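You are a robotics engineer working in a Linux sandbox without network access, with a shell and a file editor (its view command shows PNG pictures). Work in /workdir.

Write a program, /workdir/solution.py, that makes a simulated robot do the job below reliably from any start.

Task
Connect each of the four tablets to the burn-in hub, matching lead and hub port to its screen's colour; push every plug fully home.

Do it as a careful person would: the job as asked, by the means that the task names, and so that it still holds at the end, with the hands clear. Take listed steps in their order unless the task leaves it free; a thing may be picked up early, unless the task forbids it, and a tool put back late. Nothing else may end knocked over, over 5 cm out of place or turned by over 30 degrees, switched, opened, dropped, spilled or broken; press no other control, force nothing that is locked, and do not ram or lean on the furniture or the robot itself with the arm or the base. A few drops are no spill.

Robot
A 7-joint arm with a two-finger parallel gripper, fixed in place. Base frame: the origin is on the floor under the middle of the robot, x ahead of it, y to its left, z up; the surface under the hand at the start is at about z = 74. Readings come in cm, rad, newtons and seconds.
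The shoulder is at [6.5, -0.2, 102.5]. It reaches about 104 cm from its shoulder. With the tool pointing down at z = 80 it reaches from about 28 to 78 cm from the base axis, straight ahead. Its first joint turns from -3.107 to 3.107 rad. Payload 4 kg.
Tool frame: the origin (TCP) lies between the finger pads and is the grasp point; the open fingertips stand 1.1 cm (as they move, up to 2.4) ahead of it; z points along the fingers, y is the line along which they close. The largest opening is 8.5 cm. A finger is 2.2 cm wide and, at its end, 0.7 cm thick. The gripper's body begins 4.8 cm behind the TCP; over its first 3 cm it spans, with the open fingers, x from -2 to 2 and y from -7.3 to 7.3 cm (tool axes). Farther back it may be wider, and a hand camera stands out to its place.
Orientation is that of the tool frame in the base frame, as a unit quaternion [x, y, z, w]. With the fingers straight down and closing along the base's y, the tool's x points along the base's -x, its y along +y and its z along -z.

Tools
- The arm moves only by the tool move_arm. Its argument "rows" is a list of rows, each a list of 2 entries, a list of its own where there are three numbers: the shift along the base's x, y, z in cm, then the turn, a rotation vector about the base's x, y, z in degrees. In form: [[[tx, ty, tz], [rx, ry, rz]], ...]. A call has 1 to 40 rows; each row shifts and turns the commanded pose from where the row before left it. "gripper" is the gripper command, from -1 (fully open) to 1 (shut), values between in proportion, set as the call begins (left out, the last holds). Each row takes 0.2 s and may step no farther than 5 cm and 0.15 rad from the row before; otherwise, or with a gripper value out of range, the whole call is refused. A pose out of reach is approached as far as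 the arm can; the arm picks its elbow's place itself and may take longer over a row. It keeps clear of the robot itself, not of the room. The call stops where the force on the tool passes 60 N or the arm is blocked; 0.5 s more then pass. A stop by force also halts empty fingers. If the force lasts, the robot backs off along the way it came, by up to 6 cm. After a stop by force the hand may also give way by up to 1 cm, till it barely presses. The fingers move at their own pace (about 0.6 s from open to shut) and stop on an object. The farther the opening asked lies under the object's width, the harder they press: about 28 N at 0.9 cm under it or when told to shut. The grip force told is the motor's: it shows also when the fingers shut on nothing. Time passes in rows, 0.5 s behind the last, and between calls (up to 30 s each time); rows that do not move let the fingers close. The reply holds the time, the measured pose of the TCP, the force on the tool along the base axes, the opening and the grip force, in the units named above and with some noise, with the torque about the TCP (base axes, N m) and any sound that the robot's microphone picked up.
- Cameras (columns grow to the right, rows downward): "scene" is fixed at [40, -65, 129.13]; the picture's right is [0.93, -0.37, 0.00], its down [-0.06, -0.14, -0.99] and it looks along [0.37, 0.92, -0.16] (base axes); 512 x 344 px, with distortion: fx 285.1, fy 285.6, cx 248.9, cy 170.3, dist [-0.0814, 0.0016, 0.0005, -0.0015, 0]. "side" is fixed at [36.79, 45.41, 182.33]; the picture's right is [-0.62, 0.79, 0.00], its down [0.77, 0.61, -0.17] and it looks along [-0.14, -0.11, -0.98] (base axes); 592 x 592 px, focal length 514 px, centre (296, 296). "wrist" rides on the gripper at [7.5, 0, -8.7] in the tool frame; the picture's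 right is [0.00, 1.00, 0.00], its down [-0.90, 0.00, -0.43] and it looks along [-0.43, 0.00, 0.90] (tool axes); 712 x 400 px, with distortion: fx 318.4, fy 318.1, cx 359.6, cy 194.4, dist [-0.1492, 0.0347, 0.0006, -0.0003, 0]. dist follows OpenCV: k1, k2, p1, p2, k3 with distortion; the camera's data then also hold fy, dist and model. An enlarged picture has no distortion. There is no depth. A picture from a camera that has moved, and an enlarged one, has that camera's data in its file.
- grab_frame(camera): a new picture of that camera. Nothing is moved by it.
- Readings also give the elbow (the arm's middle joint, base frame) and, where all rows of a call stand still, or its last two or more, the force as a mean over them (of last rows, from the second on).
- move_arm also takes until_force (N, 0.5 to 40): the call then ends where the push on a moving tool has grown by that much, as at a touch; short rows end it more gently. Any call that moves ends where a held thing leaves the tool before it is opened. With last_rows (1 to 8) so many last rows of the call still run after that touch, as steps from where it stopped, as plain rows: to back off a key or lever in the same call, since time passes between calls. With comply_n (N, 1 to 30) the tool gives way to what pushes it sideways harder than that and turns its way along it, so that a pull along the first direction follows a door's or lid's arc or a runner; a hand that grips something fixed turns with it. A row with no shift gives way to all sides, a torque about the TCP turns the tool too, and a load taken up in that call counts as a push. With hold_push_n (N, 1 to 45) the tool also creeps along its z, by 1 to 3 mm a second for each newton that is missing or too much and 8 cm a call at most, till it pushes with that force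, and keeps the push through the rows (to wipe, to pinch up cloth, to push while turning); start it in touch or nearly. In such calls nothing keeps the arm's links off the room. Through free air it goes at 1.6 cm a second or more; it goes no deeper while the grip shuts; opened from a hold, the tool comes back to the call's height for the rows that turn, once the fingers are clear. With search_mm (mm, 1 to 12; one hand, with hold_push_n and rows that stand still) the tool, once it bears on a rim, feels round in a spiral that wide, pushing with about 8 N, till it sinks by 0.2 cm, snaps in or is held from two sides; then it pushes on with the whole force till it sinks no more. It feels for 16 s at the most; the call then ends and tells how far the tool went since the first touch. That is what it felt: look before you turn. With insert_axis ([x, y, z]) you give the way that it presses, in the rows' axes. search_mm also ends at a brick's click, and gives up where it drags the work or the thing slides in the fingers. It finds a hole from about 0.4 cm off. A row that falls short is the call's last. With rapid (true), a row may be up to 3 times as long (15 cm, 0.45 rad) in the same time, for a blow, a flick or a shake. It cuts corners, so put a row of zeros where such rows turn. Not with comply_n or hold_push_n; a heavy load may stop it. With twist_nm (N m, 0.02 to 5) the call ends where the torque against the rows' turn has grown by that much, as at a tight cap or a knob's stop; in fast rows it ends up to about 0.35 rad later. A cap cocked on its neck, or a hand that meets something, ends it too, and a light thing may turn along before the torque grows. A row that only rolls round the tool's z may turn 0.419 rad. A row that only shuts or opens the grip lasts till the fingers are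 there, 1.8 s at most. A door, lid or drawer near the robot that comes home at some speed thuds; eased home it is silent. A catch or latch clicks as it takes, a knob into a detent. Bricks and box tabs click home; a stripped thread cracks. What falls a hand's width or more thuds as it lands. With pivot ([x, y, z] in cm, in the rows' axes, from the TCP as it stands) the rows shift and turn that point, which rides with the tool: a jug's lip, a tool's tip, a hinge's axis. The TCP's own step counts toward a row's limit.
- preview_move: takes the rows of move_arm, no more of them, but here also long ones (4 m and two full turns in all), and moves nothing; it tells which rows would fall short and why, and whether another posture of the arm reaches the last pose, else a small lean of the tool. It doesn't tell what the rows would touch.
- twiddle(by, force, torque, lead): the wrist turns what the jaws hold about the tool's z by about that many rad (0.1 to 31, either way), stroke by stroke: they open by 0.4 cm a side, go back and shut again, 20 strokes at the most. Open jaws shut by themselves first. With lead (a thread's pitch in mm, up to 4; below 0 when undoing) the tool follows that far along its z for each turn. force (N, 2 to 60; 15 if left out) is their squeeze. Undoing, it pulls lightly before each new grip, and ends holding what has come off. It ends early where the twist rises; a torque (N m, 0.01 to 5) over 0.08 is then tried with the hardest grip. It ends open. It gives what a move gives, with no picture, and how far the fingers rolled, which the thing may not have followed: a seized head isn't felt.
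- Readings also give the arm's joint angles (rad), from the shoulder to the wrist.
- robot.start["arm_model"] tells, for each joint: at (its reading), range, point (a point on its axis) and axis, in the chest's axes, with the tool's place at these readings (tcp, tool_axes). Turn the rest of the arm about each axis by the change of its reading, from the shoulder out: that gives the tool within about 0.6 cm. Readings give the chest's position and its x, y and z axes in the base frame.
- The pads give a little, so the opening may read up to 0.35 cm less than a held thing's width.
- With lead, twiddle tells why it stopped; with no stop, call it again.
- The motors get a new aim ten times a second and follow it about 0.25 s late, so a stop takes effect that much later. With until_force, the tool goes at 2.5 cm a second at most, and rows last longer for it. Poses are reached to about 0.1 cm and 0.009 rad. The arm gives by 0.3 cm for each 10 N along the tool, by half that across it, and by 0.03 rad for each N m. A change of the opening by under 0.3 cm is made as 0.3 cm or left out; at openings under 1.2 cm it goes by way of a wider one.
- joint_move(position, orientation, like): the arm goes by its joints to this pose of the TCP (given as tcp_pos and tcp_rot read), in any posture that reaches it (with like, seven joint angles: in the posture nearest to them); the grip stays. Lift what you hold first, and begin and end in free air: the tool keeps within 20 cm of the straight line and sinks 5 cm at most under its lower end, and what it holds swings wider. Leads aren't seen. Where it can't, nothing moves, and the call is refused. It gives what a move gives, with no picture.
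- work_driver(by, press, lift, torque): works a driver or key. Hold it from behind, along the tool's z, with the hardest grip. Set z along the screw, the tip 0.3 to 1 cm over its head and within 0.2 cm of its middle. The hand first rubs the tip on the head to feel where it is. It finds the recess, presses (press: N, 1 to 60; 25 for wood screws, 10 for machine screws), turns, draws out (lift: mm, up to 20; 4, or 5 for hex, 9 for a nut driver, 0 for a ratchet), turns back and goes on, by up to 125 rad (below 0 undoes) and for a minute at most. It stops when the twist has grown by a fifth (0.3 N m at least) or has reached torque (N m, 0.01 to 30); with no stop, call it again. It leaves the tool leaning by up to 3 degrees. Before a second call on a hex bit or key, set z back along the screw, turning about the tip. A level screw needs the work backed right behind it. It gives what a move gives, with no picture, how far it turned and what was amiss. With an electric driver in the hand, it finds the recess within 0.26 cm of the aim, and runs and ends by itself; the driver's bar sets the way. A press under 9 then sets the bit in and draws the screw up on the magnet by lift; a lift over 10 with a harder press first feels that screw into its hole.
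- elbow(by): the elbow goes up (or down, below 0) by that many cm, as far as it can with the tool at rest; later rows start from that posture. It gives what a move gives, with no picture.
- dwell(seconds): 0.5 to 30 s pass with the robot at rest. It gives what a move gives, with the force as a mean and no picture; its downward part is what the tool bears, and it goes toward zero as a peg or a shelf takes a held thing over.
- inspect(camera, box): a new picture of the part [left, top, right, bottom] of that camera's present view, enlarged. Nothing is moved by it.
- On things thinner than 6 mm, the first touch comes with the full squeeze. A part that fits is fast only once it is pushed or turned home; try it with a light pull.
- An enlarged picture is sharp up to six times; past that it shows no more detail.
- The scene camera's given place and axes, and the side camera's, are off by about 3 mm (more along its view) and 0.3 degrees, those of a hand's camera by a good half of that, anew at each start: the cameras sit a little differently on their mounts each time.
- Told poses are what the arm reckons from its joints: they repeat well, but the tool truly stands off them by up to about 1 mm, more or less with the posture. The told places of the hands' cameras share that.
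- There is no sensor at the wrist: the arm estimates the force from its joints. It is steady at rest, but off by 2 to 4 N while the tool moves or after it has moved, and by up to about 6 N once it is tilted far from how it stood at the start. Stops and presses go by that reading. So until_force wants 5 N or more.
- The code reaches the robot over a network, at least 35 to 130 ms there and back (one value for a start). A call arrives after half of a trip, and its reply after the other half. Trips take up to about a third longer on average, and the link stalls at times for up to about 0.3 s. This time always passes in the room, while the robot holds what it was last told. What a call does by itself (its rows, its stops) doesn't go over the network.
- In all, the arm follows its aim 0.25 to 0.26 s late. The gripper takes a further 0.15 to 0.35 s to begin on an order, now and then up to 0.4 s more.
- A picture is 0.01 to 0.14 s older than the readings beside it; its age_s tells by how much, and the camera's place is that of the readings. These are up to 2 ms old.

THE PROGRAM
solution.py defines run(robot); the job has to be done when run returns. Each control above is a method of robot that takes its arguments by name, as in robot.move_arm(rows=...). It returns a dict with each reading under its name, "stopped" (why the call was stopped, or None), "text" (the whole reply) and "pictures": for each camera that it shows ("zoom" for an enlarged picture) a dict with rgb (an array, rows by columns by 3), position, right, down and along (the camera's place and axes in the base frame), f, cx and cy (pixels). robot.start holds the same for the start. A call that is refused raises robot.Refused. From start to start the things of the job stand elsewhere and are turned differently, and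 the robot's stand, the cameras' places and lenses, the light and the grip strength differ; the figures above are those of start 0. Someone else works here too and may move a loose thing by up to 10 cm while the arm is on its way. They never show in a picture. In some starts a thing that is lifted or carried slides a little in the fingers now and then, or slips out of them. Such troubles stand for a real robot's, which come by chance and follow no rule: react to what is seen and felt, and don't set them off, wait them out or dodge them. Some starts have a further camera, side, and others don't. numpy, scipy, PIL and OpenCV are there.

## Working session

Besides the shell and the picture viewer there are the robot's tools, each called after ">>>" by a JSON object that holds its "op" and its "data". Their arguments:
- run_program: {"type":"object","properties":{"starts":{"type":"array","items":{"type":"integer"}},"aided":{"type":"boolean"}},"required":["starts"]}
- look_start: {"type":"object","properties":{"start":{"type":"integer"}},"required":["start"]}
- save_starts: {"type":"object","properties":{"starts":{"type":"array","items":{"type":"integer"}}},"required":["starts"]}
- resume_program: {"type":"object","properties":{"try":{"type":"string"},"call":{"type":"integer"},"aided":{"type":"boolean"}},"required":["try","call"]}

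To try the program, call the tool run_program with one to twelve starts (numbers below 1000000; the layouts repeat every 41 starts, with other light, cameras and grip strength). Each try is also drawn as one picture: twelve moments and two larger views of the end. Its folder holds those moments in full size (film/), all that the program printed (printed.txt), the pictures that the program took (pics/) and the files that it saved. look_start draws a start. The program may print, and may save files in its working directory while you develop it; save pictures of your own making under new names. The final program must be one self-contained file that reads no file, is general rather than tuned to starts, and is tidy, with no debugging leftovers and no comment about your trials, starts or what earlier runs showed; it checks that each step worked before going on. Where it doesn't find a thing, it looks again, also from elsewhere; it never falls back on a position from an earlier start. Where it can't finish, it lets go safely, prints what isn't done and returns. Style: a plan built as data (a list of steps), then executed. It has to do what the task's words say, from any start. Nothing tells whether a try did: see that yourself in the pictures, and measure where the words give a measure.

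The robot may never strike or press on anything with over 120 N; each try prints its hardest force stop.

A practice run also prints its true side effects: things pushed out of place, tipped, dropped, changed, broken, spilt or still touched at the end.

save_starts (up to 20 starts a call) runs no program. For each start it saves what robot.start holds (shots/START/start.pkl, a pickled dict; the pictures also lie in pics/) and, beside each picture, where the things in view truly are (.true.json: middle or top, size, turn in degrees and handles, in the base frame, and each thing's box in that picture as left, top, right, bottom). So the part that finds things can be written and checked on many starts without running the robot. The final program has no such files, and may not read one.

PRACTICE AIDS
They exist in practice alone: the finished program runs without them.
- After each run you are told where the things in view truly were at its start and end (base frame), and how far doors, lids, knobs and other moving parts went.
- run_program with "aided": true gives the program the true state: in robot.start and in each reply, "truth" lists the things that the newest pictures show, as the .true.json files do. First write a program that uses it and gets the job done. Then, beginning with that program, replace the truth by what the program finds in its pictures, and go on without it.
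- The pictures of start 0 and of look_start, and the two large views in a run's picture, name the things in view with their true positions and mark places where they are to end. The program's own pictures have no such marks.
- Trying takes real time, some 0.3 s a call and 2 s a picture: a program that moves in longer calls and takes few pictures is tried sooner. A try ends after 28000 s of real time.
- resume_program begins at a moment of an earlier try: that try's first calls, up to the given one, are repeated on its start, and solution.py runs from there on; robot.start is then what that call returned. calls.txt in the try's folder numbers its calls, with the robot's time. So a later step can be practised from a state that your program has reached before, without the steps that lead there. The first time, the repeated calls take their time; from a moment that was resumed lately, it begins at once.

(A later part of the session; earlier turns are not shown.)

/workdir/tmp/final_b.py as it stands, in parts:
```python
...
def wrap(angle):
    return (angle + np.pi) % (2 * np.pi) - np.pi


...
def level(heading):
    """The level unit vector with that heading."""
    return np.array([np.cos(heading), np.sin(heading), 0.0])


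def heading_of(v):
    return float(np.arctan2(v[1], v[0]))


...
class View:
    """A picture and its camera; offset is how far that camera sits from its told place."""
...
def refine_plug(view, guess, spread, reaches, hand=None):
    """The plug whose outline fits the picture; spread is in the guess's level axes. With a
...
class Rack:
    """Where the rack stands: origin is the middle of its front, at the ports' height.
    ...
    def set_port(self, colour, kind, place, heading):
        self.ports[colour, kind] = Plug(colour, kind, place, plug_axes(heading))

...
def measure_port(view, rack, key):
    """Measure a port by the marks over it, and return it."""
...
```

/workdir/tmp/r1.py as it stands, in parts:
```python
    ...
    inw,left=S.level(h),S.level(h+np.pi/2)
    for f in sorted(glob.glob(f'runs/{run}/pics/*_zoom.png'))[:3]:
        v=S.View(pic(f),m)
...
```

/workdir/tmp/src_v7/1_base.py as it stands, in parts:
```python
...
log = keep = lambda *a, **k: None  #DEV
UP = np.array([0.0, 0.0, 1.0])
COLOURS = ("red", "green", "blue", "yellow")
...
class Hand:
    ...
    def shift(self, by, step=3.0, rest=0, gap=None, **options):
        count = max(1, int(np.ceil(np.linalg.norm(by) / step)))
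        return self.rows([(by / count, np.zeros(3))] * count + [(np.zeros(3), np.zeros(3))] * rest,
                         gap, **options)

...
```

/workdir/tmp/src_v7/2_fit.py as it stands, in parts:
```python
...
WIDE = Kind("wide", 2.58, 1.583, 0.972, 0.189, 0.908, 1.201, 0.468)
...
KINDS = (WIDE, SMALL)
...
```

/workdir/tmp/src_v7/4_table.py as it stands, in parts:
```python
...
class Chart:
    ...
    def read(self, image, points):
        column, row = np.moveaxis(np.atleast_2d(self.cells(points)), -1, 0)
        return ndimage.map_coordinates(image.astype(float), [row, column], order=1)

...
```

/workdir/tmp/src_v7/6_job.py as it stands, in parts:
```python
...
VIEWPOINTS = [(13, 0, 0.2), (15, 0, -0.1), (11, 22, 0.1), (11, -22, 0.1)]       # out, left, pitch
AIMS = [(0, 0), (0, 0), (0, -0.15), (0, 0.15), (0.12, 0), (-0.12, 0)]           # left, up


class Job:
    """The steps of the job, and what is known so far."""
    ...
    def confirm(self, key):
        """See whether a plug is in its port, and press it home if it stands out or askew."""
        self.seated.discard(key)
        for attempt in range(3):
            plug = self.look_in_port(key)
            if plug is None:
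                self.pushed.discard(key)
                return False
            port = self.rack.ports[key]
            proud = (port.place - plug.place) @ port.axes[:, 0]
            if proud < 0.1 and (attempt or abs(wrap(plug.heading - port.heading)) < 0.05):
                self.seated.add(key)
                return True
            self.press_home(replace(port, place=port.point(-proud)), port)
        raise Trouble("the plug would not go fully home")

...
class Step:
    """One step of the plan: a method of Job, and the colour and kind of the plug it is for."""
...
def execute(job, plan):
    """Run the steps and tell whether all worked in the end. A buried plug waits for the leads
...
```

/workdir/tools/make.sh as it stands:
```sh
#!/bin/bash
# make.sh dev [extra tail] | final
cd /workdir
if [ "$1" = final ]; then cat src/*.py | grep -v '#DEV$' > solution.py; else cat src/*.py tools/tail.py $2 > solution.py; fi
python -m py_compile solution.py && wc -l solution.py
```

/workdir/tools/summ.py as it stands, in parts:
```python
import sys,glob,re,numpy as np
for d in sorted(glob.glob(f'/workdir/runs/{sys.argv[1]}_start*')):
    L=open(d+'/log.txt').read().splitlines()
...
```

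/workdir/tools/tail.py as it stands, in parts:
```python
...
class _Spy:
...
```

View /workdir/tmp/a.png

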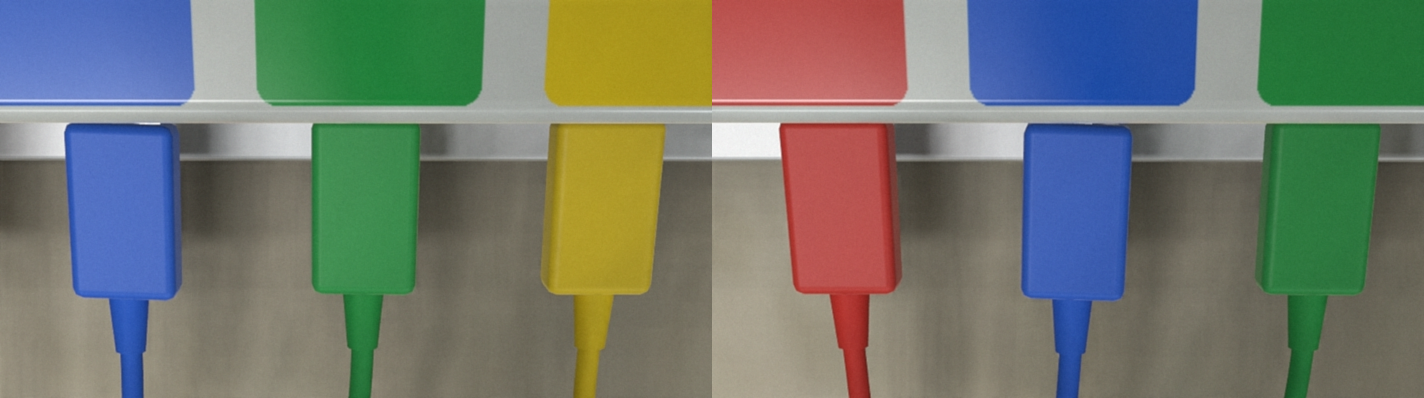

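```bash
cd /workdir && python - <<'EOF'
import glob,re,numpy as np
rows=[]
for f in glob.glob('/workdir/runs/0[12]*/log.txt'):
    n=int(f.split('/')[-2][:3])
    if n in (13,15,24,27,29):
        for l in open(f):
            m=re.search(r'CHECK (\w+) (\w+) \[([^\]]*)\] (\S+) (\S+)$',l)
            if m and float(m[5])>0.5: rows.append((-float(m[3].split()[0]),float(m[4]),m[2],f.split('/')[-2],m[1]))
for k in ('wide','small'):
    p=np.array([r[0] for r in rows if r[2]==k]); print(k,len(p),np.percentile(p,[0,1,50,95,99,100]).round(3))
print(sorted(rows,reverse=True)[:10])
EOF
cat > tools/flush.py <<'EOF'
# flush.py NNN : how far each plug stands out in the last check pictures of a final-build run
import sys,glob,json,cv2,numpy as np,importlib.util
spec=importlib.util.spec_from_file_location('sol','/workdir/tmp/final_b.py'); S=importlib.util.module_from_spec(spec); sys.modules['sol']=S; spec.loader.exec_module(S)
def load(f):
    p=json.load(open(f[:-4]+'.json')); p['rgb']=cv2.imread(f)[:,:,::-1].copy(); return S.View(p)
order=[('yellow',S.SMALL),('blue',S.SMALL),('yellow',S.WIDE),('green',S.WIDE),('blue',S.WIDE),('red',S.WIDE),('green',S.SMALL),('red',S.SMALL)]
for d in sorted(glob.glob(f'/workdir/runs/{sys.argv[1]}_start*')):
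    zs=sorted(glob.glob(d+'/pics/*_zoom.png'))[-8:]; ws=sorted(glob.glob(d+'/pics/*_wrist.png'))[-8:]
    out=[]
    for key,w,z in zip(order,ws,zs):
        vw,v=load(w),load(z); heading=S.heading_of(np.cross(S.UP,vw.axes[0]))
        ray=np.array([(v.rgb.shape[1]/2-v.centre[0])/v.focal[0],(v.rgb.shape[0]/2-v.centre[1])/v.focal[1],1])@v.axes
        mid=v.position+ray*(77.1-v.position[2])/ray[2]; place=mid+key[1].length/2*S.level(heading)
        rack=S.Rack(place,heading); rack.set_port(*key,place,heading)
        if key[1] is S.WIDE:
            row=['yellow','green','blue','red']
            for i,c in enumerate(row): rack.set_port(c,S.WIDE,place+(i-row.index(key[0]))*3.6*rack.left,heading)
        try:
            port=S.measure_port(vw,rack,key); plug=S.refine_plug(v,port,[0.4,0.1,0.1,0.03,0.02,0.01],[1.0,0.4,0.15,0.1,0.08])
            out.append((10*(port.place-plug.place)@port.axes[:,0],abs(np.degrees(S.wrap(plug.heading-port.heading))),plug.quality))
        except S.Trouble: out.append((np.nan,np.nan,0))
    o=np.array(out); print(d[-8:],'most proud %.2f mm, askew %.1f deg, least q %.2f'%(o[:,0].max(),o[:,1].max(),o[:,2].min()))
EOF
for n in 030 033 034; do python tools/flush.py $n; done
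```

```text
wide 410 [-0.042 -0.032 -0.009  0.007  0.011  0.021]
small 411 [-0.044 -0.027 -0.011  0.003  0.01   0.161]
[(0.161, -0.49, 'small', '027_start197', 'yellow'), (0.021, -1.41, 'wide', '029_start212', 'red'), (0.017, 1.75, 'wide', '015_start17', 'red'), (0.014, 2.31, 'small', '013_start10', 'red'), (0.014, 0.05, 'wide', '027_start215', 'green'), (0.012, 0.25, 'wide', '027_start215', 'yellow'), (0.012, -0.78, 'small', '015_start17', 'yellow'), (0.011, 0.15, 'wide', '027_start197', 'yellow'), (0.011, 0.05, 'wide', '029_start49', 'yellow'), (0.01, 1.72, 'small', '029_start216', 'red')]
start300 most proud -0.03 mm, askew 0.4 deg, least q 0.94
start301 most proud 0.29 mm, askew 1.0 deg, least q 0.88
start302 most proud 0.04 mm, askew 1.2 deg, least q 0.90
start303 most proud 0.08 mm, askew 0.4 deg, least q 0.88
start304 most proud -0.05 mm, askew 1.3 deg, least q 1.00
start305 most proud 0.01 mm, askew 0.5 deg, least q 0.88
start306 most proud 0.07 mm, askew 1.4 deg, least q 0.94
start307 most proud 0.12 mm, askew 0.6 deg, least q 0.90
start308 most proud 0.00 mm, askew 1.0 deg, least q 0.91
start309 most proud 0.11 mm, askew 0.7 deg, least q 0.87
start310 most proud 0.07 mm, askew 1.0 deg, least q 0.93
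start311 most proud 0.10 mm, askew 0.7 deg, least q 0.89
start312 most proud 0.01 mm, askew 0.4 deg, least q 0.93
start313 most proud 0.04 mm, askew 0.6 deg, least q 0.93
start314 most proud 0.10 mm, askew 1.2 deg, least q 0.87
start315 most proud 0.04 mm, askew 1.1 deg, least q 0.88
start316 most proud 0.01 mm, askew 0.6 deg, least q 0.88
start317 most proud -0.04 mm, askew 1.4 deg, least q 0.90
start318 most proud 0.01 mm, askew 0.4 deg, least q 0.95
start319 most proud 0.04 mm, askew 0.5 deg, least q 0.94
start320 most proud -0.01 mm, askew 0.4 deg, least q 0.94
start321 most proud 0.02 mm, askew 0.7 deg, least q 0.87
start322 most proud 0.14 mm, askew 1.0 deg, least q 0.89
start323 most proud 0.04 mm, askew 1.1 deg, least q 0.96
start324 most proud -0.01 mm, askew 1.3 deg, least q 0.89
start325 most proud 0.06 mm, askew 0.4 deg, least q 0.89
start326 most proud 0.21 mm, askew 1.4 deg, least q 0.96
start327 most proud -0.03 mm, askew 0.8 deg, least q 0.90
start328 most proud 0.07 mm, askew 1.0 deg, least q 0.90
start329 most proud 0.25 mm, askew 1.1 deg, least q 0.93
start330 most proud 0.55 mm, askew 1.9 deg, least q 0.90
start331 most proud -0.04 mm, askew 0.3 deg, least q 0.93
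start332 most proud -0.00 mm, askew 2.1 deg, least q 0.91
start333 most proud 0.07 mm, askew 0.9 deg, least q 0.97
start334 most proud -0.11 mm, askew 0.9 deg, least q 0.97
start335 most proud 0.02 mm, askew 0.6 deg, least q 1.00
```

```bash
cd /workdir && python - <<'EOF'
p='src/6_job.py'; s=open(p).read()
for a,b in [('''            if proud < 0.1 and (attempt''','''            if proud < FLUSH and (attempt'''),
 ('''(-0.12, 0)]           # left, up
''','''(-0.12, 0)]           # left, up
FLUSH = 0.04                # a plug that stands out farther than this is not fully home
''')]:
    assert s.count(a)==1,a
    s=s.replace(a,b)
open(p,'w').write(s)
EOF
tail -4 runs/034_start330/calls.txt
cat > tmp/probe.py <<'EOF'

def run(robot):
    job = Job(_Spy(robot)); job.pushed = set(product(COLOURS, KINDS))
    job.hand.shift(25 * UP)
    execute(job, [Step("locate")])
    execute(job, [Step("check", (c, WIDE)) for c in ("blue", "red", "green")] + [Step("withdraw")])
    print(''.join(l for l in open('log.txt') if 'CHECK' in l or 'push' in l or 'heard' in l or 'grip' in l))
EOF
tools/make.sh dev tmp/probe.py
```

```text
534 602.0 s move_arm
535 602.0 s grab_frame
536 602.1 s inspect
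537 605.2 s move_arm
1577 solution.py
```

>>> {"op": "resume_program", "data": {"try": "034_start330", "call": 535}}

```text
start 330: the program ran to its end; ended at 682 s after 69 calls; force stops 0; side effects: none; picture: runs/035_start330/film.png
truly, at the start (base frame, cm): red lead middle [34.2, 6.8, 74.2]; wide red plug middle [49.8, 4.9, 74.4], turned -68.0 degrees; small red plug middle [43.7, 19.3, 74.4], turned -67.0 degrees; green lead middle [32.9, 34.3, 74.2]; wide green plug middle [45.7, 25.1, 74.4], turned -96.0 degrees; small green plug middle [47.3, 40.6, 74.4], turned -96.0 degrees; blue lead middle [35.2, -15.8, 74.3]; wide blue plug middle [50.4, -11.5, 74.4], turned -104.0 degrees; small blue plug middle [46.7, -26.6, 74.4], turned -104.0 degrees; yellow lead middle [34.0, -3.3, 74.4]; wide yellow plug middle [49.0, 0.2, 74.5], turned -104.0 degrees; small yellow plug middle [45.2, -14.5, 74.4], turned -106.0 degrees; burn-in hub middle [62.5, 3.0, 77.1], turned -90.0 degrees; blue screen tablet middle [68.3, -14.5, 77.1], turned -90.0 degrees
truly, at the end (base frame, cm): red lead middle [43.9, 20.4, 75.2]; wide red plug middle [55.7, 8.4, 77.1], turned -90.0 degrees; small red plug middle [55.7, 36.5, 77.1], turned -89.0 degrees; green lead middle [43.5, 15.0, 75.4]; wide green plug middle [55.7, 1.2, 77.1], turned -91.0 degrees; small green plug middle [55.7, 20.5, 77.1], turned -90.0 degrees; blue lead middle [43.3, -1.4, 75.2]; wide blue plug middle [55.7, 4.8, 77.0], turned -90.0 degrees; small blue plug middle [55.7, -14.5, 77.1], turned -91.0 degrees; yellow lead middle [43.4, -15.9, 75.2]; wide yellow plug middle [55.7, -2.4, 77.1], turned -90.0 degrees; small yellow plug middle [55.7, -30.5, 77.1], turned -91.0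 degrees; burn-in hub middle [62.5, 3.0, 77.1], turned -90.0 degrees
[ 39   650] CHECK blue wide [-0.059  0.038  0.044] -1.84 1.0
[ 43   658]   grip gap 1.61 [ 0.036 -0.038 -0.026] [ 1.7 -0.5 -0.3]
[ 44   659]   push 1.05 0.847 [-3.5  0.3  1.5] [ 0.004 -0.005] 
[ 45   659]   push 1.25 0.849 [-6.6 -0.5  2.9] [ 0.    -0.005] 
[ 46   660]   push 1.45 0.901 [-9.8  0.4  4.3] [-0.015 -0.024] 
[ 47   661]   push 1.65 0.947 [-11.1  -0.    5.2] [-0.015 -0.019] 
[ 48   662]   push 1.85 0.938 [-13.9   0.5   7.5] [-0.01  -0.029] 
[ 49   662]   push 2.05 0.904 [-17.9  -0.5   8.6] [-0.012 -0.004] 
[ 50   663]   push 2.25 0.91 [-21.9  -0.2  10. ] [-0.016 -0.009] 
[ 51   664]   push 2.45 0.907 [-25.6   0.4  11.4] [-0.012 -0.024] 
[ 52   665]   push 2.65 0.905 [-28.   -0.3  12.3] [-0.012 -0.038] 
[ 53   666]   push 2.85 0.916 [-28.5   0.4  12.6] [-0.012 -0.057] 
[ 54   666]   push 3.05 0.939 [-29.    0.1  12.1] [ 0.004 -0.087] 
[ 55   667]   push 3.25 0.945 [-29.3   0.8  12.2] [ 0.008 -0.091] 
[ 56   668]   push 3.45 0.952 [-29.2   0.4  12.2] [ 0.004 -0.105] 
[ 62   675] CHECK blue wide [ 0.017  0.039 -0.023] -0.01 0.97
[ 65   677] CHECK red wide [ 0.009  0.034 -0.   ] 0.14 0.94
[ 68   679] CHECK green wide [0.015 0.016 0.011] -0.55 0.96
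```

```bash
cd /workdir && cp -r src tmp/src_v8 && tools/make.sh final && cp solution.py tmp/final_c.py && diff tmp/final_b.py solution.py; md5sum solution.py; grep -cE 'DEV|keep\(|truth|pickle|imwrite|open\(' solution.py
```

```text
1505 solution.py
1048a1049
> FLUSH = 0.04                # a plug that stands out farther than this is not fully home
1188c1189
<             if proud < 0.1 and (attempt or abs(wrap(plug.heading - port.heading)) < 0.05):
---
>             if proud < FLUSH and (attempt or abs(wrap(plug.heading - port.heading)) < 0.05):
28f6743aef0c32b493c2e5856e7fb0e1  solution.py
0
```

>>> {"op": "run_program", "data": {"starts": [336,337,338,339,340,341,342,343,344,345,346,371]}}

```text
start 336: the program ran to its end; ended at 519 s after 443 calls; force stops 0; side effects: none; picture: runs/036_start336/film.png
truly, at the start (base frame, cm): red lead middle [32.9, 16.8, 74.3]; wide red plug middle [49.1, 15.3, 74.4], turned -55.0 degrees; small red plug middle [40.2, 28.1, 74.4], turned -55.0 degrees; green lead middle [27.9, 39.5, 74.1]; wide green plug middle [43.4, 37.0, 74.4], turned -69.0 degrees; small green plug middle [37.9, 51.6, 74.4], turned -69.0 degrees; blue lead middle [27.5, -11.6, 74.1]; wide blue plug middle [36.9, 1.0, 74.4], turned -67.0 degrees; small blue plug middle [43.1, -13.3, 74.4], turned -67.0 degrees; yellow lead middle [29.8, 20.0, 74.2]; wide yellow plug middle [45.5, 21.0, 74.4], turned -116.0 degrees; small yellow plug middle [38.6, 7.0, 74.4], turned -116.0 degrees; yellow screen tablet middle [68.3, -20.5, 77.1], turned -90.0 degrees; blue screen tablet middle [68.3, -4.5, 77.1], turned -90.0 degrees
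truly, at the end (base frame, cm): red lead middle [44.6, 30.8, 75.3]; wide red plug middle [55.7, 18.4, 77.1], turned -89.0 degrees; small red plug middle [55.7, 46.5, 77.1], turned -90.0 degrees; green lead middle [43.0, 24.1, 75.3]; wide green plug middle [55.7, 11.2, 77.1], turned -91.0 degrees; small green plug middle [55.7, 30.5, 77.1], turned -90.0 degrees; blue lead middle [42.4, 5.3, 75.2]; wide blue plug middle [55.7, 14.8, 77.1], turned -90.0 degrees; small blue plug middle [55.7, -4.5, 77.1], turned -90.0 degrees; yellow lead middle [43.4, -6.2, 75.3]; wide yellow plug middle [55.7, 7.6, 77.1], turned -90.0 degrees; small yellow plug middle [55.7, -20.5, 77.1], turned -91.0 degrees; burn-in hub middle [62.6, 13.0, 77.1], turned -90.0 degrees
All eight plugs are home.

start 337: the program ran to its end; ended at 418 s after 368 calls; force stops 0; side effects: none; picture: runs/036_start337/film.png
truly, at the start (base frame, cm): red lead middle [34.0, 2.2, 74.2]; wide red plug middle [49.5, -0.8, 74.4], turned -71.0 degrees; small red plug middle [44.5, 13.9, 74.4], turned -71.0 degrees; green lead middle [34.2, 20.3, 74.2]; wide green plug middle [49.9, 20.8, 74.4], turned -58.0 degrees; small green plug middle [41.7, 34.1, 74.4], turned -58.0 degrees; blue lead middle [28.5, -26.8, 74.2]; wide blue plug middle [44.2, -27.8, 74.4], turned -123.0 degrees; small blue plug middle [35.7, -40.9, 74.4], turned -123.0 degrees; yellow lead middle [37.5, -22.8, 74.2]; wide yellow plug middle [51.2, -15.0, 74.4], turned -90.0 degrees; small yellow plug middle [51.2, -30.6, 74.4], turned -90.0 degrees; burn-in hub middle [62.5, -7.0, 77.1], turned -90.0 degrees; blue screen tablet middle [68.3, -24.5, 77.1], turned -90.0 degrees
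truly, at the end (base frame, cm): red lead middle [43.5, 11.4, 75.2]; wide red plug middle [55.7, -1.6, 77.1], turned -90.0 degrees; small red plug middle [55.7, 26.5, 77.1], turned -90.0 degrees; green lead middle [43.3, 4.2, 75.5]; wide green plug middle [55.7, -8.8, 77.1], turned -90.0 degrees; small green plug middle [55.7, 10.5, 77.1], turned -90.0 degrees; blue lead middle [42.4, -14.4, 75.2]; wide blue plug middle [55.7, -5.2, 77.1], turned -90.0 degrees; small blue plug middle [55.7, -24.5, 77.1], turned -90.0 degrees; yellow lead middle [43.3, -26.2, 75.2]; wide yellow plug middle [55.7, -12.4, 77.1], turned -90.0 degrees; small yellow plug middle [55.7, -40.5, 77.1], turned -91.0 degrees; burn-in hub middle [62.5, -7.0, 77.1], turned -90.0 degrees
All eight plugs are home.

start 338: the program ran to its end; ended at 509 s after 458 calls; force stops 0; side effects: none; picture: runs/036_start338/film.png
truly, at the start (base frame, cm): red lead middle [34.6, 36.0, 74.3]; wide red plug middle [45.8, 47.0, 74.4], turned -17.0 degrees; small red plug middle [30.8, 51.3, 74.4], turned -16.0 degrees; green lead middle [11.7, 48.5, 74.1]; wide green plug middle [26.9, 52.8, 74.4], turned -44.0 degrees; small green plug middle [15.8, 63.7, 74.4], turned -44.0 degrees; blue lead middle [47.1, 26.0, 74.3]; wide blue plug middle [46.7, 41.6, 74.4], turned -27.0 degrees; small blue plug middle [60.5, 34.4, 74.4], turned -27.0 degrees; yellow lead middle [38.6, 32.2, 74.2]; wide yellow plug middle [39.1, 48.1, 74.4], turned -32.0 degrees; small yellow plug middle [52.3, 39.7, 74.4], turned -32.0 degrees
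truly, at the end (base frame, cm): red lead middle [24.9, 59.4, 75.3]; wide red plug middle [40.5, 59.5, 77.1], turned -45.0 degrees; small red plug middle [20.6, 79.4, 77.1], turned -44.0 degrees; green lead middle [27.7, 54.0, 75.3]; wide green plug middle [45.6, 54.4, 77.1], turned -45.0 degrees; small green plug middle [31.9, 68.1, 77.1], turned -45.0 degrees; blue lead middle [41.0, 40.2, 75.2]; wide blue plug middle [43.0, 56.9, 77.1], turned -45.0 degrees; small blue plug middle [56.7, 43.3, 77.1], turned -45.0 degrees; yellow lead middle [49.4, 33.5, 75.3]; wide yellow plug middle [48.1, 51.8, 77.1], turned -45.0 degrees; small yellow plug middle [68.0, 32.0, 77.1], turned -45.0 degrees; burn-in hub middle [49.2, 60.5, 77.1], turned -45.0 degrees
A try to locate failed: the arm fell short of its aim (stopped in row 2: the arm was blocked (arm near the robot's body); the commanded pose is now the measured one).
All eight plugs are home.

start 339: the program ran to its end; ended at 517 s after 461 calls; force stops 0; side effects: none; picture: runs/036_start339/film.png
truly, at the start (base frame, cm): red lead middle [22.3, 38.2, 74.3]; wide red plug middle [35.9, 44.6, 74.4], turned -35.0 degrees; small red plug middle [24.0, 54.3, 74.4], turned -34.0 degrees; green lead middle [8.3, 54.2, 74.2]; wide green plug middle [23.3, 59.1, 74.4], turned -42.0 degrees; small green plug middle [11.7, 69.5, 74.4], turned -42.0 degrees; blue lead middle [37.8, 23.6, 74.2]; wide blue plug middle [49.2, 34.4, 74.4], turned -77.0 degrees; small blue plug middle [52.9, 19.3, 74.4], turned -77.0 degrees; yellow lead middle [32.8, 26.3, 74.4]; wide yellow plug middle [40.0, 39.8, 74.4], turned -57.0 degrees; small yellow plug middle [48.8, 27.2, 74.4], turned -61.0 degrees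; burn-in hub middle [49.1, 53.4, 77.1], turned -45.0 degrees
truly, at the end (base frame, cm): red lead middle [22.5, 53.2, 75.2]; wide red plug middle [40.5, 52.4, 77.1], turned -45.0 degrees; small red plug middle [20.6, 72.3, 77.1], turned -44.0 degrees; green lead middle [27.8, 47.3, 75.5]; wide green plug middle [45.6, 47.3, 77.1], turned -45.0 degrees; small green plug middle [32.0, 60.9, 77.1], turned -45.0 degrees; blue lead middle [40.1, 34.0, 75.1]; wide blue plug middle [43.0, 49.9, 77.1], turned -45.0 degrees; small blue plug middle [56.7, 36.2, 77.1], turned -45.0 degrees; yellow lead middle [49.6, 25.8, 75.3]; wide yellow plug middle [48.1, 44.8, 77.1], turned -45.0 degrees; small yellow plug middle [68.0, 24.9, 77.1], turned -47.0 degrees; burn-in hub middle [49.2, 53.4, 77.1], turned -45.0 degrees
All eight plugs are home.

start 340: the program ran to its end; ended at 484 s after 408 calls; force stops 0; side effects: none; picture: runs/036_start340/film.png
truly, at the start (base frame, cm): red lead middle [27.7, 29.1, 74.3]; wide red plug middle [43.2, 33.1, 74.4], turned -56.0 degrees; small red plug middle [32.1, 44.0, 74.4], turned -45.0 degrees; green lead middle [0.0, 53.8, 74.2]; wide green plug middle [15.7, 55.5, 74.4], turned -54.0 degrees; small green plug middle [6.5, 68.1, 74.4], turned -54.0 degrees; blue lead middle [48.0, 0.8, 74.2]; wide blue plug middle [47.8, 16.5, 74.4], turned -29.0 degrees; small blue plug middle [61.5, 8.9, 74.4], turned -29.0 degrees; yellow lead middle [29.1, 28.9, 74.2]; wide yellow plug middle [38.0, 42.0, 74.4], turned -64.0 degrees; small yellow plug middle [44.7, 27.9, 74.4], turned -63.0 degrees; burn-in hub middle [45.6, 49.9, 77.1], turned -45.0 degrees; green screen tablet middle [37.3, 66.3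, 77.1], turned -45.0 degrees; blue screen tablet middle [62.1, 41.6, 77.1], turned -45.0 degrees
truly, at the end (base frame, cm): red lead middle [19.1, 49.5, 75.2]; wide red plug middle [37.0, 48.9, 77.1], turned -45.0 degrees; small red plug middle [17.1, 68.8, 77.1], turned -45.0 degrees; green lead middle [24.2, 44.1, 75.4]; wide green plug middle [42.0, 43.8, 77.1], turned -45.0 degrees; small green plug middle [28.4, 57.4, 77.1], turned -45.0 degrees; blue lead middle [36.8, 30.1, 75.3]; wide blue plug middle [39.5, 46.3, 77.1], turned -45.0 degrees; small blue plug middle [53.2, 32.7, 77.1], turned -45.0 degrees; yellow lead middle [45.8, 22.6, 75.2]; wide yellow plug middle [44.6, 41.2, 77.1], turned -45.0 degrees; small yellow plug middle [64.5, 21.4, 77.1], turned -45.0 degrees; burn-in hub middle [45.6, 49.9, 77.1], turned -45.0 degrees
All eight plugs are home.

start 341: the program ran to its end; ended at 475 s after 420 calls; force stops 0; side effects: none; picture: runs/036_start341/film.png
truly, at the start (base frame, cm): red lead middle [39.2, 30.3, 74.2]; wide red plug middle [48.0, 17.3, 74.4], turned -115.0 degrees; small red plug middle [55.0, 31.3, 74.4], turned -116.0 degrees; green lead middle [30.1, 35.9, 73.7]; wide green plug middle [40.8, 24.4, 74.5], turned -111.0 degrees; small green plug middle [45.3, 38.7, 74.4], turned -109.0 degrees; blue lead middle [39.4, -20.4, 74.2]; wide blue plug middle [53.4, -13.3, 74.4], turned -93.0 degrees; small blue plug middle [52.6, -28.9, 74.4], turned -93.0 degrees; yellow lead middle [40.1, 9.7, 74.2]; wide yellow plug middle [56.2, 14.7, 74.4], turned -111.0 degrees; small yellow plug middle [50.7, 0.0, 74.4], turned -111.0 degrees; yellow screen tablet middle [73.3, -20.5, 77.1], turned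 -90.0 degrees; blue screen tablet middle [73.3, -4.5, 77.1], turned -90.0 degrees
truly, at the end (base frame, cm): red lead middle [48.3, 32.4, 75.2]; wide red plug middle [60.7, 18.5, 77.1], turned -92.0 degrees; small red plug middle [60.7, 46.5, 77.1], turned -89.0 degrees; green lead middle [47.4, 19.9, 75.3]; wide green plug middle [60.7, 11.2, 77.1], turned -90.0 degrees; small green plug middle [60.7, 30.5, 77.1], turned -90.0 degrees; blue lead middle [48.1, 2.7, 75.5]; wide blue plug middle [60.7, 14.8, 77.1], turned -90.0 degrees; small blue plug middle [60.7, -4.5, 77.1], turned -90.0 degrees; yellow lead middle [48.6, -5.9, 75.2]; wide yellow plug middle [60.7, 7.6, 77.1], turned -90.0 degrees; small yellow plug middle [60.7, -20.5, 77.1], turned -91.0 degrees; burn-in hub middle [67.6, 13.0, 77.1], turned -90.0 degrees
All eight plugs are home.

start 342: the program ran to its end; ended at 655 s after 668 calls; force stops 0; side effects: none; picture: runs/036_start342/film.png
truly, at the start (base frame, cm): red lead middle [26.0, 36.9, 74.3]; wide red plug middle [40.5, 42.9, 74.4], turned -38.0 degrees; small red plug middle [28.2, 52.5, 74.4], turned -38.0 degrees; green lead middle [3.8, 52.5, 74.2]; wide green plug middle [19.5, 53.4, 74.4], turned -57.0 degrees; small green plug middle [11.0, 66.4, 74.4], turned -57.0 degrees; blue lead middle [49.4, 16.4, 74.2]; wide blue plug middle [57.8, 29.7, 74.4], turned -62.0 degrees; small blue plug middle [65.1, 16.0, 74.4], turned -62.0 degrees; yellow lead middle [33.3, 35.0, 74.2]; wide yellow plug middle [37.2, 50.3, 74.4], turned -44.0 degrees; small yellow plug middle [48.4, 39.4, 74.4], turned -44.0 degrees
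truly, at the end (base frame, cm): red lead middle [20.3, 56.1, 75.2]; wide red plug middle [36.9, 56.0, 77.1], turned -45.0 degrees; small red plug middle [17.1, 75.8, 77.1], turned -44.0 degrees; green lead middle [23.7, 51.4, 75.3]; wide green plug middle [41.9, 50.9, 77.1], turned -46.0 degrees; small green plug middle [28.4, 64.5, 77.1], turned -45.0 degrees; blue lead middle [38.7, 35.8, 75.6]; wide blue plug middle [39.4, 53.4, 77.1], turned -45.0 degrees; small blue plug middle [53.2, 39.8, 77.1], turned -45.0 degrees; yellow lead middle [40.5, 30.0, 75.3]; wide yellow plug middle [44.4, 48.3, 77.1], turned -45.0 degrees; small yellow plug middle [57.7, 22.1, 78.0], turned -57.0 degrees; burn-in hub middle [45.6, 56.9, 77.1], turned -45.0 degrees
A try to connect the wide red plug failed: the arm fell short of its aim (stopped in row 20: the force on the tool changed by as much as was asked; the commanded pose now lies on the row's line, as far along as the tool got).
A try to check the small yellow plug failed: the plug is not in its port.
A try to connect the small yellow plug failed: the plug was not found.
A try to connect the small yellow plug failed: the plug was not found.
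A try to connect the small yellow plug failed: the plug was not found.
A try to connect the small yellow plug failed: the plug was not found.
A try to connect the small yellow plug failed: the plug was not found.
A try to check the small yellow plug failed: the plug is not in its port.
Not done; these plugs are not home: small yellow.

start 343: the program ran to its end; ended at 438 s after 369 calls; force stops 0; side effects: none; picture: runs/036_start343/film.png
truly, at the start (base frame, cm): red lead middle [36.6, 20.5, 74.2]; wide red plug middle [46.9, 32.3, 74.4], turned -11.0 degrees; small red plug middle [31.6, 35.4, 74.4], turned -11.0 degrees; green lead middle [5.4, 54.2, 74.2]; wide green plug middle [21.0, 51.7, 74.4], turned -69.0 degrees; small green plug middle [15.5, 66.3, 74.4], turned -69.0 degrees; blue lead middle [51.7, 4.7, 74.2]; wide blue plug middle [53.6, 20.3, 74.4], turned -37.0 degrees; small blue plug middle [66.1, 11.0, 74.4], turned -37.0 degrees; yellow lead middle [43.5, 19.7, 74.5]; wide yellow plug middle [43.2, 35.0, 74.4], turned -29.0 degrees; small yellow plug middle [56.8, 27.4, 74.4], turned -29.0 degrees; burn-in hub middle [52.7, 49.9, 77.1], turned -45.0 degrees
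truly, at the end (base frame, cm): red lead middle [30.2, 48.9, 75.1]; wide red plug middle [44.0, 48.8, 77.1], turned -44.0 degrees; small red plug middle [24.2, 68.8, 77.1], turned -44.0 degrees; green lead middle [33.0, 41.1, 75.3]; wide green plug middle [49.1, 43.8, 77.1], turned -45.0 degrees; small green plug middle [35.5, 57.5, 77.1], turned -45.0 degrees; blue lead middle [44.0, 30.1, 75.2]; wide blue plug middle [46.6, 46.3, 77.1], turned -45.0 degrees; small blue plug middle [60.3, 32.7, 77.1], turned -45.0 degrees; yellow lead middle [52.2, 29.9, 75.8]; wide yellow plug middle [51.7, 41.2, 77.1], turned -46.0 degrees; small yellow plug middle [71.6, 21.4, 77.1], turned -46.0 degrees; burn-in hub middle [52.7, 49.9, 77.1], turned -45.0 degrees
All eight plugs are home.

start 344: the program ran to its end; ended at 429 s after 400 calls; force stops 0; side effects: none; picture: runs/036_start344/film.png
truly, at the start (base frame, cm): red lead middle [16.7, 41.4, 74.2]; wide red plug middle [31.7, 46.1, 74.4], turned -43.0 degrees; small red plug middle [20.3, 56.7, 74.4], turned -43.0 degrees; green lead middle [-5.4, 58.9, 74.2]; wide green plug middle [9.4, 53.3, 74.4], turned -81.0 degrees; small green plug middle [6.9, 68.7, 74.4], turned -81.0 degrees; blue lead middle [35.0, 22.5, 74.2]; wide blue plug middle [41.6, 36.8, 74.4], turned -55.0 degrees; small blue plug middle [50.7, 24.1, 74.4], turned -55.0 degrees; yellow lead middle [17.1, 30.9, 74.2]; wide yellow plug middle [20.9, 46.2, 74.4], turned -44.0 degrees; small yellow plug middle [32.1, 35.4, 74.4], turned -44.0 degrees; burn-in hub middle [42.1, 53.4, 77.1], turned -45.0 degrees
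truly, at the end (base frame, cm): red lead middle [15.1, 53.3, 75.2]; wide red plug middle [33.4, 52.4, 77.1], turned -45.0 degrees; small red plug middle [13.6, 72.3, 77.1], turned -45.0 degrees; green lead middle [22.3, 44.6, 75.3]; wide green plug middle [38.5, 47.3, 77.1], turned -45.0 degrees; small green plug middle [24.9, 61.0, 77.1], turned -45.0 degrees; blue lead middle [36.7, 31.7, 75.2]; wide blue plug middle [36.0, 49.9, 77.1], turned -45.0 degrees; small blue plug middle [49.6, 36.2, 77.1], turned -45.0 degrees; yellow lead middle [41.2, 27.6, 75.4]; wide yellow plug middle [41.1, 44.8, 77.1], turned -45.0 degrees; small yellow plug middle [61.0, 24.9, 77.1], turned -45.0 degrees; burn-in hub middle [42.1, 53.4, 77.1], turned -45.0 degrees
All eight plugs are home.

start 345: the program ran to its end; ended at 576 s after 486 calls; force stops 0; side effects: none; picture: runs/036_start345/film.png
truly, at the start (base frame, cm): red lead middle [27.8, 25.3, 74.2]; wide red plug middle [40.7, 34.9, 74.4], turned -31.0 degrees; small red plug middle [26.2, 40.7, 74.4], turned -25.0 degrees; green lead middle [2.4, 43.9, 74.1]; wide green plug middle [17.1, 49.5, 74.4], turned -39.0 degrees; small green plug middle [5.1, 59.4, 74.4], turned -39.0 degrees; blue lead middle [42.3, 15.1, 74.2]; wide blue plug middle [43.9, 29.8, 74.4], turned -50.0 degrees; small blue plug middle [57.8, 21.3, 74.4], turned -40.0 degrees; yellow lead middle [32.5, 26.9, 74.3]; wide yellow plug middle [38.7, 41.4, 74.4], turned -52.0 degrees; small yellow plug middle [48.0, 28.9, 74.4], turned -53.0 degrees
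truly, at the end (base frame, cm): red lead middle [20.7, 48.9, 75.3]; wide red plug middle [36.9, 48.9, 77.1], turned -45.0 degrees; small red plug middle [17.1, 68.7, 77.1], turned -44.0 degrees; green lead middle [23.9, 44.1, 75.4]; wide green plug middle [42.0, 43.8, 77.1], turned -45.0 degrees; small green plug middle [28.4, 57.4, 77.1], turned -45.0 degrees; blue lead middle [39.5, 28.3, 75.2]; wide blue plug middle [39.5, 46.3, 77.1], turned -44.0 degrees; small blue plug middle [53.2, 32.7, 77.1], turned -45.0 degrees; yellow lead middle [44.6, 24.8, 75.4]; wide yellow plug middle [44.6, 41.2, 77.1], turned -45.0 degrees; small yellow plug middle [64.5, 21.4, 77.1], turned -46.0 degrees; burn-in hub middle [45.6, 49.9, 77.1], turned -45.0 degrees
All eight plugs are home.

start 346: the program ran to its end; ended at 422 s after 364 calls; force stops 0; side effects: none; picture: runs/036_start346/film.png
truly, at the start (base frame, cm): red lead middle [29.8, 33.9, 74.2]; wide red plug middle [45.7, 38.5, 74.4], turned -38.0 degrees; small red plug middle [33.3, 48.1, 74.4], turned -38.0 degrees; green lead middle [10.4, 48.3, 74.2]; wide green plug middle [26.1, 50.2, 74.4], turned -53.0 degrees; small green plug middle [16.7, 62.7, 74.4], turned -53.0 degrees; blue lead middle [60.0, 7.5, 74.2]; wide blue plug middle [63.8, 22.7, 74.4], turned -44.0 degrees; small blue plug middle [75.0, 11.9, 74.4], turned -44.0 degrees; yellow lead middle [44.8, 15.4, 74.2]; wide yellow plug middle [39.8, 30.4, 74.4], turned -11.0 degrees; small yellow plug middle [55.1, 27.3, 74.4], turned -11.0 degrees; burn-in hub middle [56.2, 46.3, 77.1], turned -45.0 degrees; green screen tablet middle [47.9, 62.8, 77.1], turned -45.0 degrees
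truly, at the end (base frame, cm): red lead middle [29.3, 46.3, 75.2]; wide red plug middle [47.6, 45.3, 77.1], turned -45.0 degrees; small red plug middle [27.7, 65.2, 77.1], turned -45.0 degrees; green lead middle [34.8, 40.7, 75.5]; wide green plug middle [52.7, 40.2, 77.1], turned -45.0 degrees; small green plug middle [39.0, 53.9, 77.1], turned -45.0 degrees; blue lead middle [51.0, 24.7, 75.4]; wide blue plug middle [50.1, 42.8, 77.1], turned -45.0 degrees; small blue plug middle [63.8, 29.2, 77.1], turned -45.0 degrees; yellow lead middle [55.8, 19.9, 75.2]; wide yellow plug middle [55.2, 37.7, 77.1], turned -45.0 degrees; small yellow plug middle [75.1, 17.9, 77.1], turned -45.0 degrees; burn-in hub middle [56.3, 46.3, 77.1], turned -45.0 degrees
All eight plugs are home.

start 371: the program ran to its end; ended at 630 s after 528 calls; force stops 0; side effects: none; picture: runs/036_start371/film.png
truly, at the start (base frame, cm): red lead middle [34.2, 6.8, 74.2]; wide red plug middle [49.8, 5.0, 74.4], turned -68.0 degrees; small red plug middle [43.7, 19.3, 74.4], turned -67.0 degrees; green lead middle [32.9, 34.3, 74.2]; wide green plug middle [45.7, 25.1, 74.4], turned -96.0 degrees; small green plug middle [47.2, 40.7, 74.4], turned -96.0 degrees; blue lead middle [35.2, -15.8, 74.3]; wide blue plug middle [50.4, -11.4, 74.4], turned -104.0 degrees; small blue plug middle [46.7, -26.6, 74.4], turned -104.0 degrees; yellow lead middle [34.0, -3.3, 74.4]; wide yellow plug middle [49.0, 0.2, 74.5], turned -104.0 degrees; small yellow plug middle [45.2, -14.5, 74.4], turned -106.0 degrees; yellow screen tablet middle [68.3, -30.5, 77.1], turned -90.0 degrees; blue screen tablet middle [68.3, -14.5, 77.1], turned -90.0 degrees; burn-in hub middle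 [62.5, 3.0, 77.1], turned -90.0 degrees
truly, at the end (base frame, cm): red lead middle [43.5, 21.4, 75.2]; wide red plug middle [55.7, 8.4, 77.1], turned -90.0 degrees; small red plug middle [55.7, 36.5, 77.1], turned -89.0 degrees; green lead middle [43.5, 14.7, 75.4]; wide green plug middle [55.7, 1.2, 77.1], turned -90.0 degrees; small green plug middle [55.7, 20.5, 77.1], turned -90.0 degrees; blue lead middle [43.6, -1.6, 75.1]; wide blue plug middle [55.7, 4.8, 77.1], turned -90.0 degrees; small blue plug middle [55.7, -14.5, 77.1], turned -91.0 degrees; yellow lead middle [43.4, -16.0, 75.2]; wide yellow plug middle [55.7, -2.4, 77.1], turned -90.0 degrees; small yellow plug middle [55.7, -30.5, 77.1], turned -90.0 degrees; burn-in hub middle [62.5, 3.0, 77.1], turned -90.0 degrees
A try to connect the wide red plug failed: the fingers did not close on the cord alone.
A try to connect the wide red plug failed: the fingers did not close on the cord alone.
All eight plugs are home.
```

View /workdir/runs/036_start342/film.png

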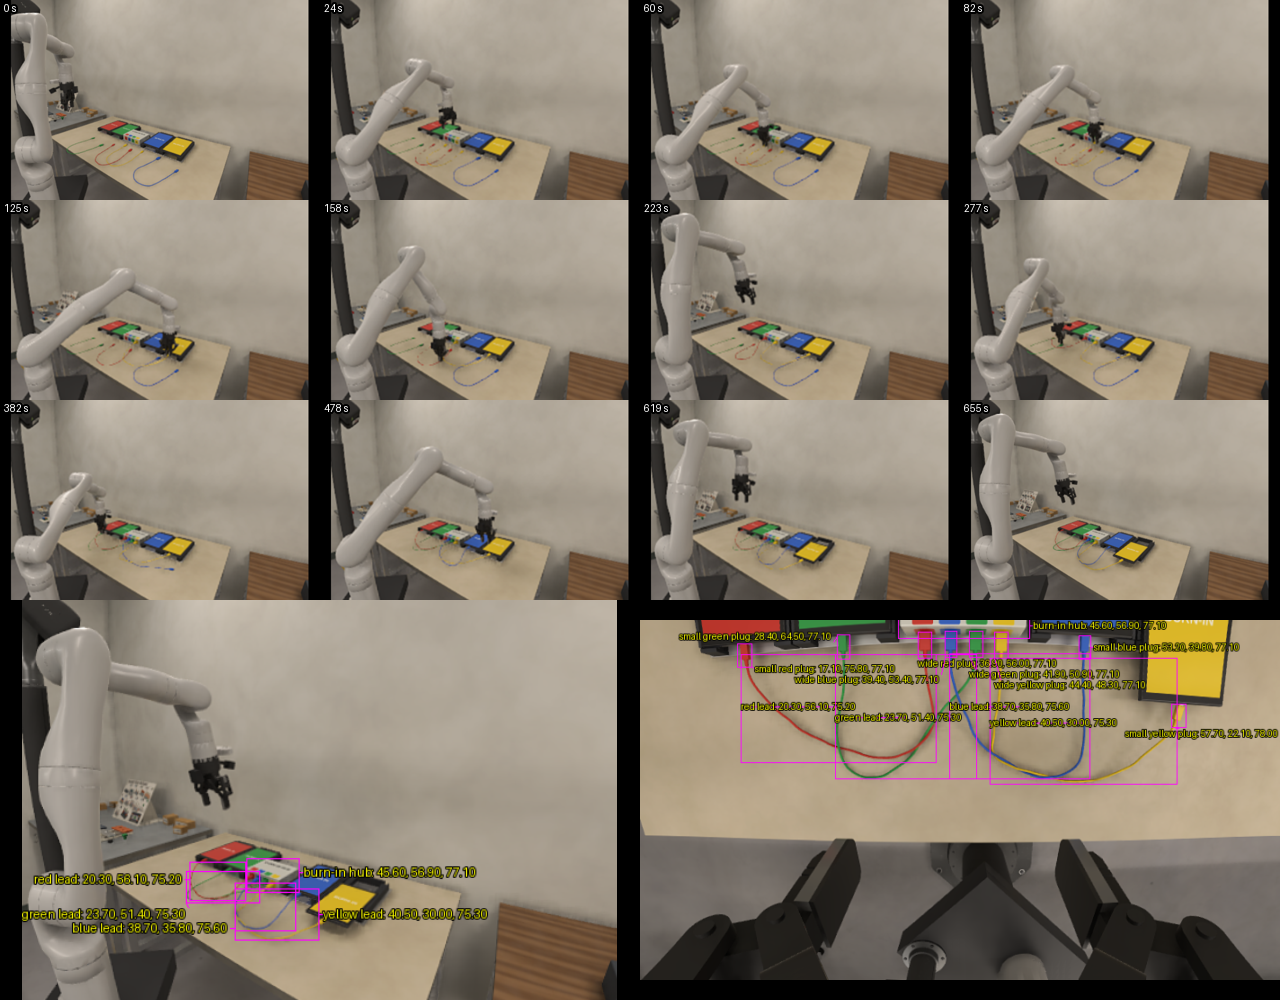

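```bash
cd /workdir; ls runs/036_start342/film | tr '\n' ' '; echo; awk '{print $1,$2,$4}' runs/036_start342/calls.txt | sed -n 125,165p | sed 's/move_arm/m/;s/inspect/i/;s/grab_frame/G/' | tr '\n' ';'; echo; echo 338; sed -n 1,14p runs/036_start338/calls.txt | tr '\n' ';'; python - <<'EOF'
import json,glob,numpy as np
for f in sorted(glob.glob('/workdir/runs/036_start338/pics/*wrist.json'))[:4]:
    d=json.load(open(f)); print(f[-14:], np.round(d['position'],1), np.round(d['along'],2))
EOF
```

```text
00_0s.png 01_24s.png 02_60s.png 03_82s.png 04_125s.png 05_158s.png 06_223s.png 07_277s.png 08_382s.png 09_478s.png 10_619s.png 11_655s.png 
125 135.2 m;126 137.0 m;127 137.1 G;128 137.2 i;129 140.5 m;130 140.6 i;131 140.7 i;132 140.8 i;133 140.9 i;134 141.1 i;135 141.2 i;136 141.8 i;137 142.3 i;138 146.0 m;139 146.2 i;140 149.9 m;141 150.0 i;142 152.2 m;143 155.3 m;144 156.1 m;145 158.1 m;146 166.1 m;147 169.1 m;148 169.9 m;149 171.5 m;150 172.9 m;151 174.5 m;152 175.9 m;153 178.1 m;154 178.2 i;155 178.3 i;156 178.4 i;157 178.6 i;158 178.7 i;159 178.8 i;160 179.4 i;161 179.8 i;162 184.0 m;163 184.1 i;164 185.9 m;165 188.1 m;
338
1 1.7 s joint_move;2 2.5 s move_arm;3 3.9 s move_arm;4 5.8 s move_arm;5 10.7 s joint_move;6 11.7 s move_arm;7 12.7 s move_arm;8 12.8 s grab_frame;9 14.5 s move_arm;10 14.6 s grab_frame;11 17.3 s move_arm;12 17.4 s grab_frame;13 20.8 s move_arm;14 20.9 s grab_frame;000_wrist.json [ -7.   37.6 118.4] [ 0.43  0.   -0.9 ]
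010_wrist.json [ 27.   45.4 124. ] [ 0.05  0.1  -0.99]
012_wrist.json [ 40.7  49.8 127.9] [ 0.06  0.08 -1.  ]
015_wrist.json [49.2 60.3 97.7] [-0.31 -0.3  -0.9 ]
```

```bash
cd /workdir; ls runs | tail -30; ls runs/036_start342 runs/036_start342/film; cat runs/036_start342/printed.txt; wc -l runs/036_start342/calls.txt
```

```text
033_start319
033_start320
033_start321
033_start322
033_start323
034_start324
034_start325
034_start326
034_start327
034_start328
034_start329
034_start330
034_start331
034_start332
034_start333
034_start334
034_start335
035_start330
036_start336
036_start337
036_start338
036_start339
036_start340
036_start341
036_start342
036_start343
036_start344
036_start345
036_start346
036_start371
runs/036_start342:
calls.txt
film
film.png
pics
printed.txt
solution.py

runs/036_start342/film:
00_0s.png
01_24s.png
02_60s.png
03_82s.png
04_125s.png
05_158s.png
06_223s.png
07_277s.png
08_382s.png
09_478s.png
10_619s.png
11_655s.png
A try to connect the wide red plug failed: the arm fell short of its aim (stopped in row 20: the force on the tool changed by as much as was asked; the commanded pose now lies on the row's line, as far along as the tool got).
A try to check the small yellow plug failed: the plug is not in its port.
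A try to connect the small yellow plug failed: the plug was not found.
A try to connect the small yellow plug failed: the plug was not found.
A try to connect the small yellow plug failed: the plug was not found.
A try to connect the small yellow plug failed: the plug was not found.
A try to connect the small yellow plug failed: the plug was not found.
A try to check the small yellow plug failed: the plug is not in its port.
Not done; these plugs are not home: small yellow.
668 runs/036_start342/calls.txt
```

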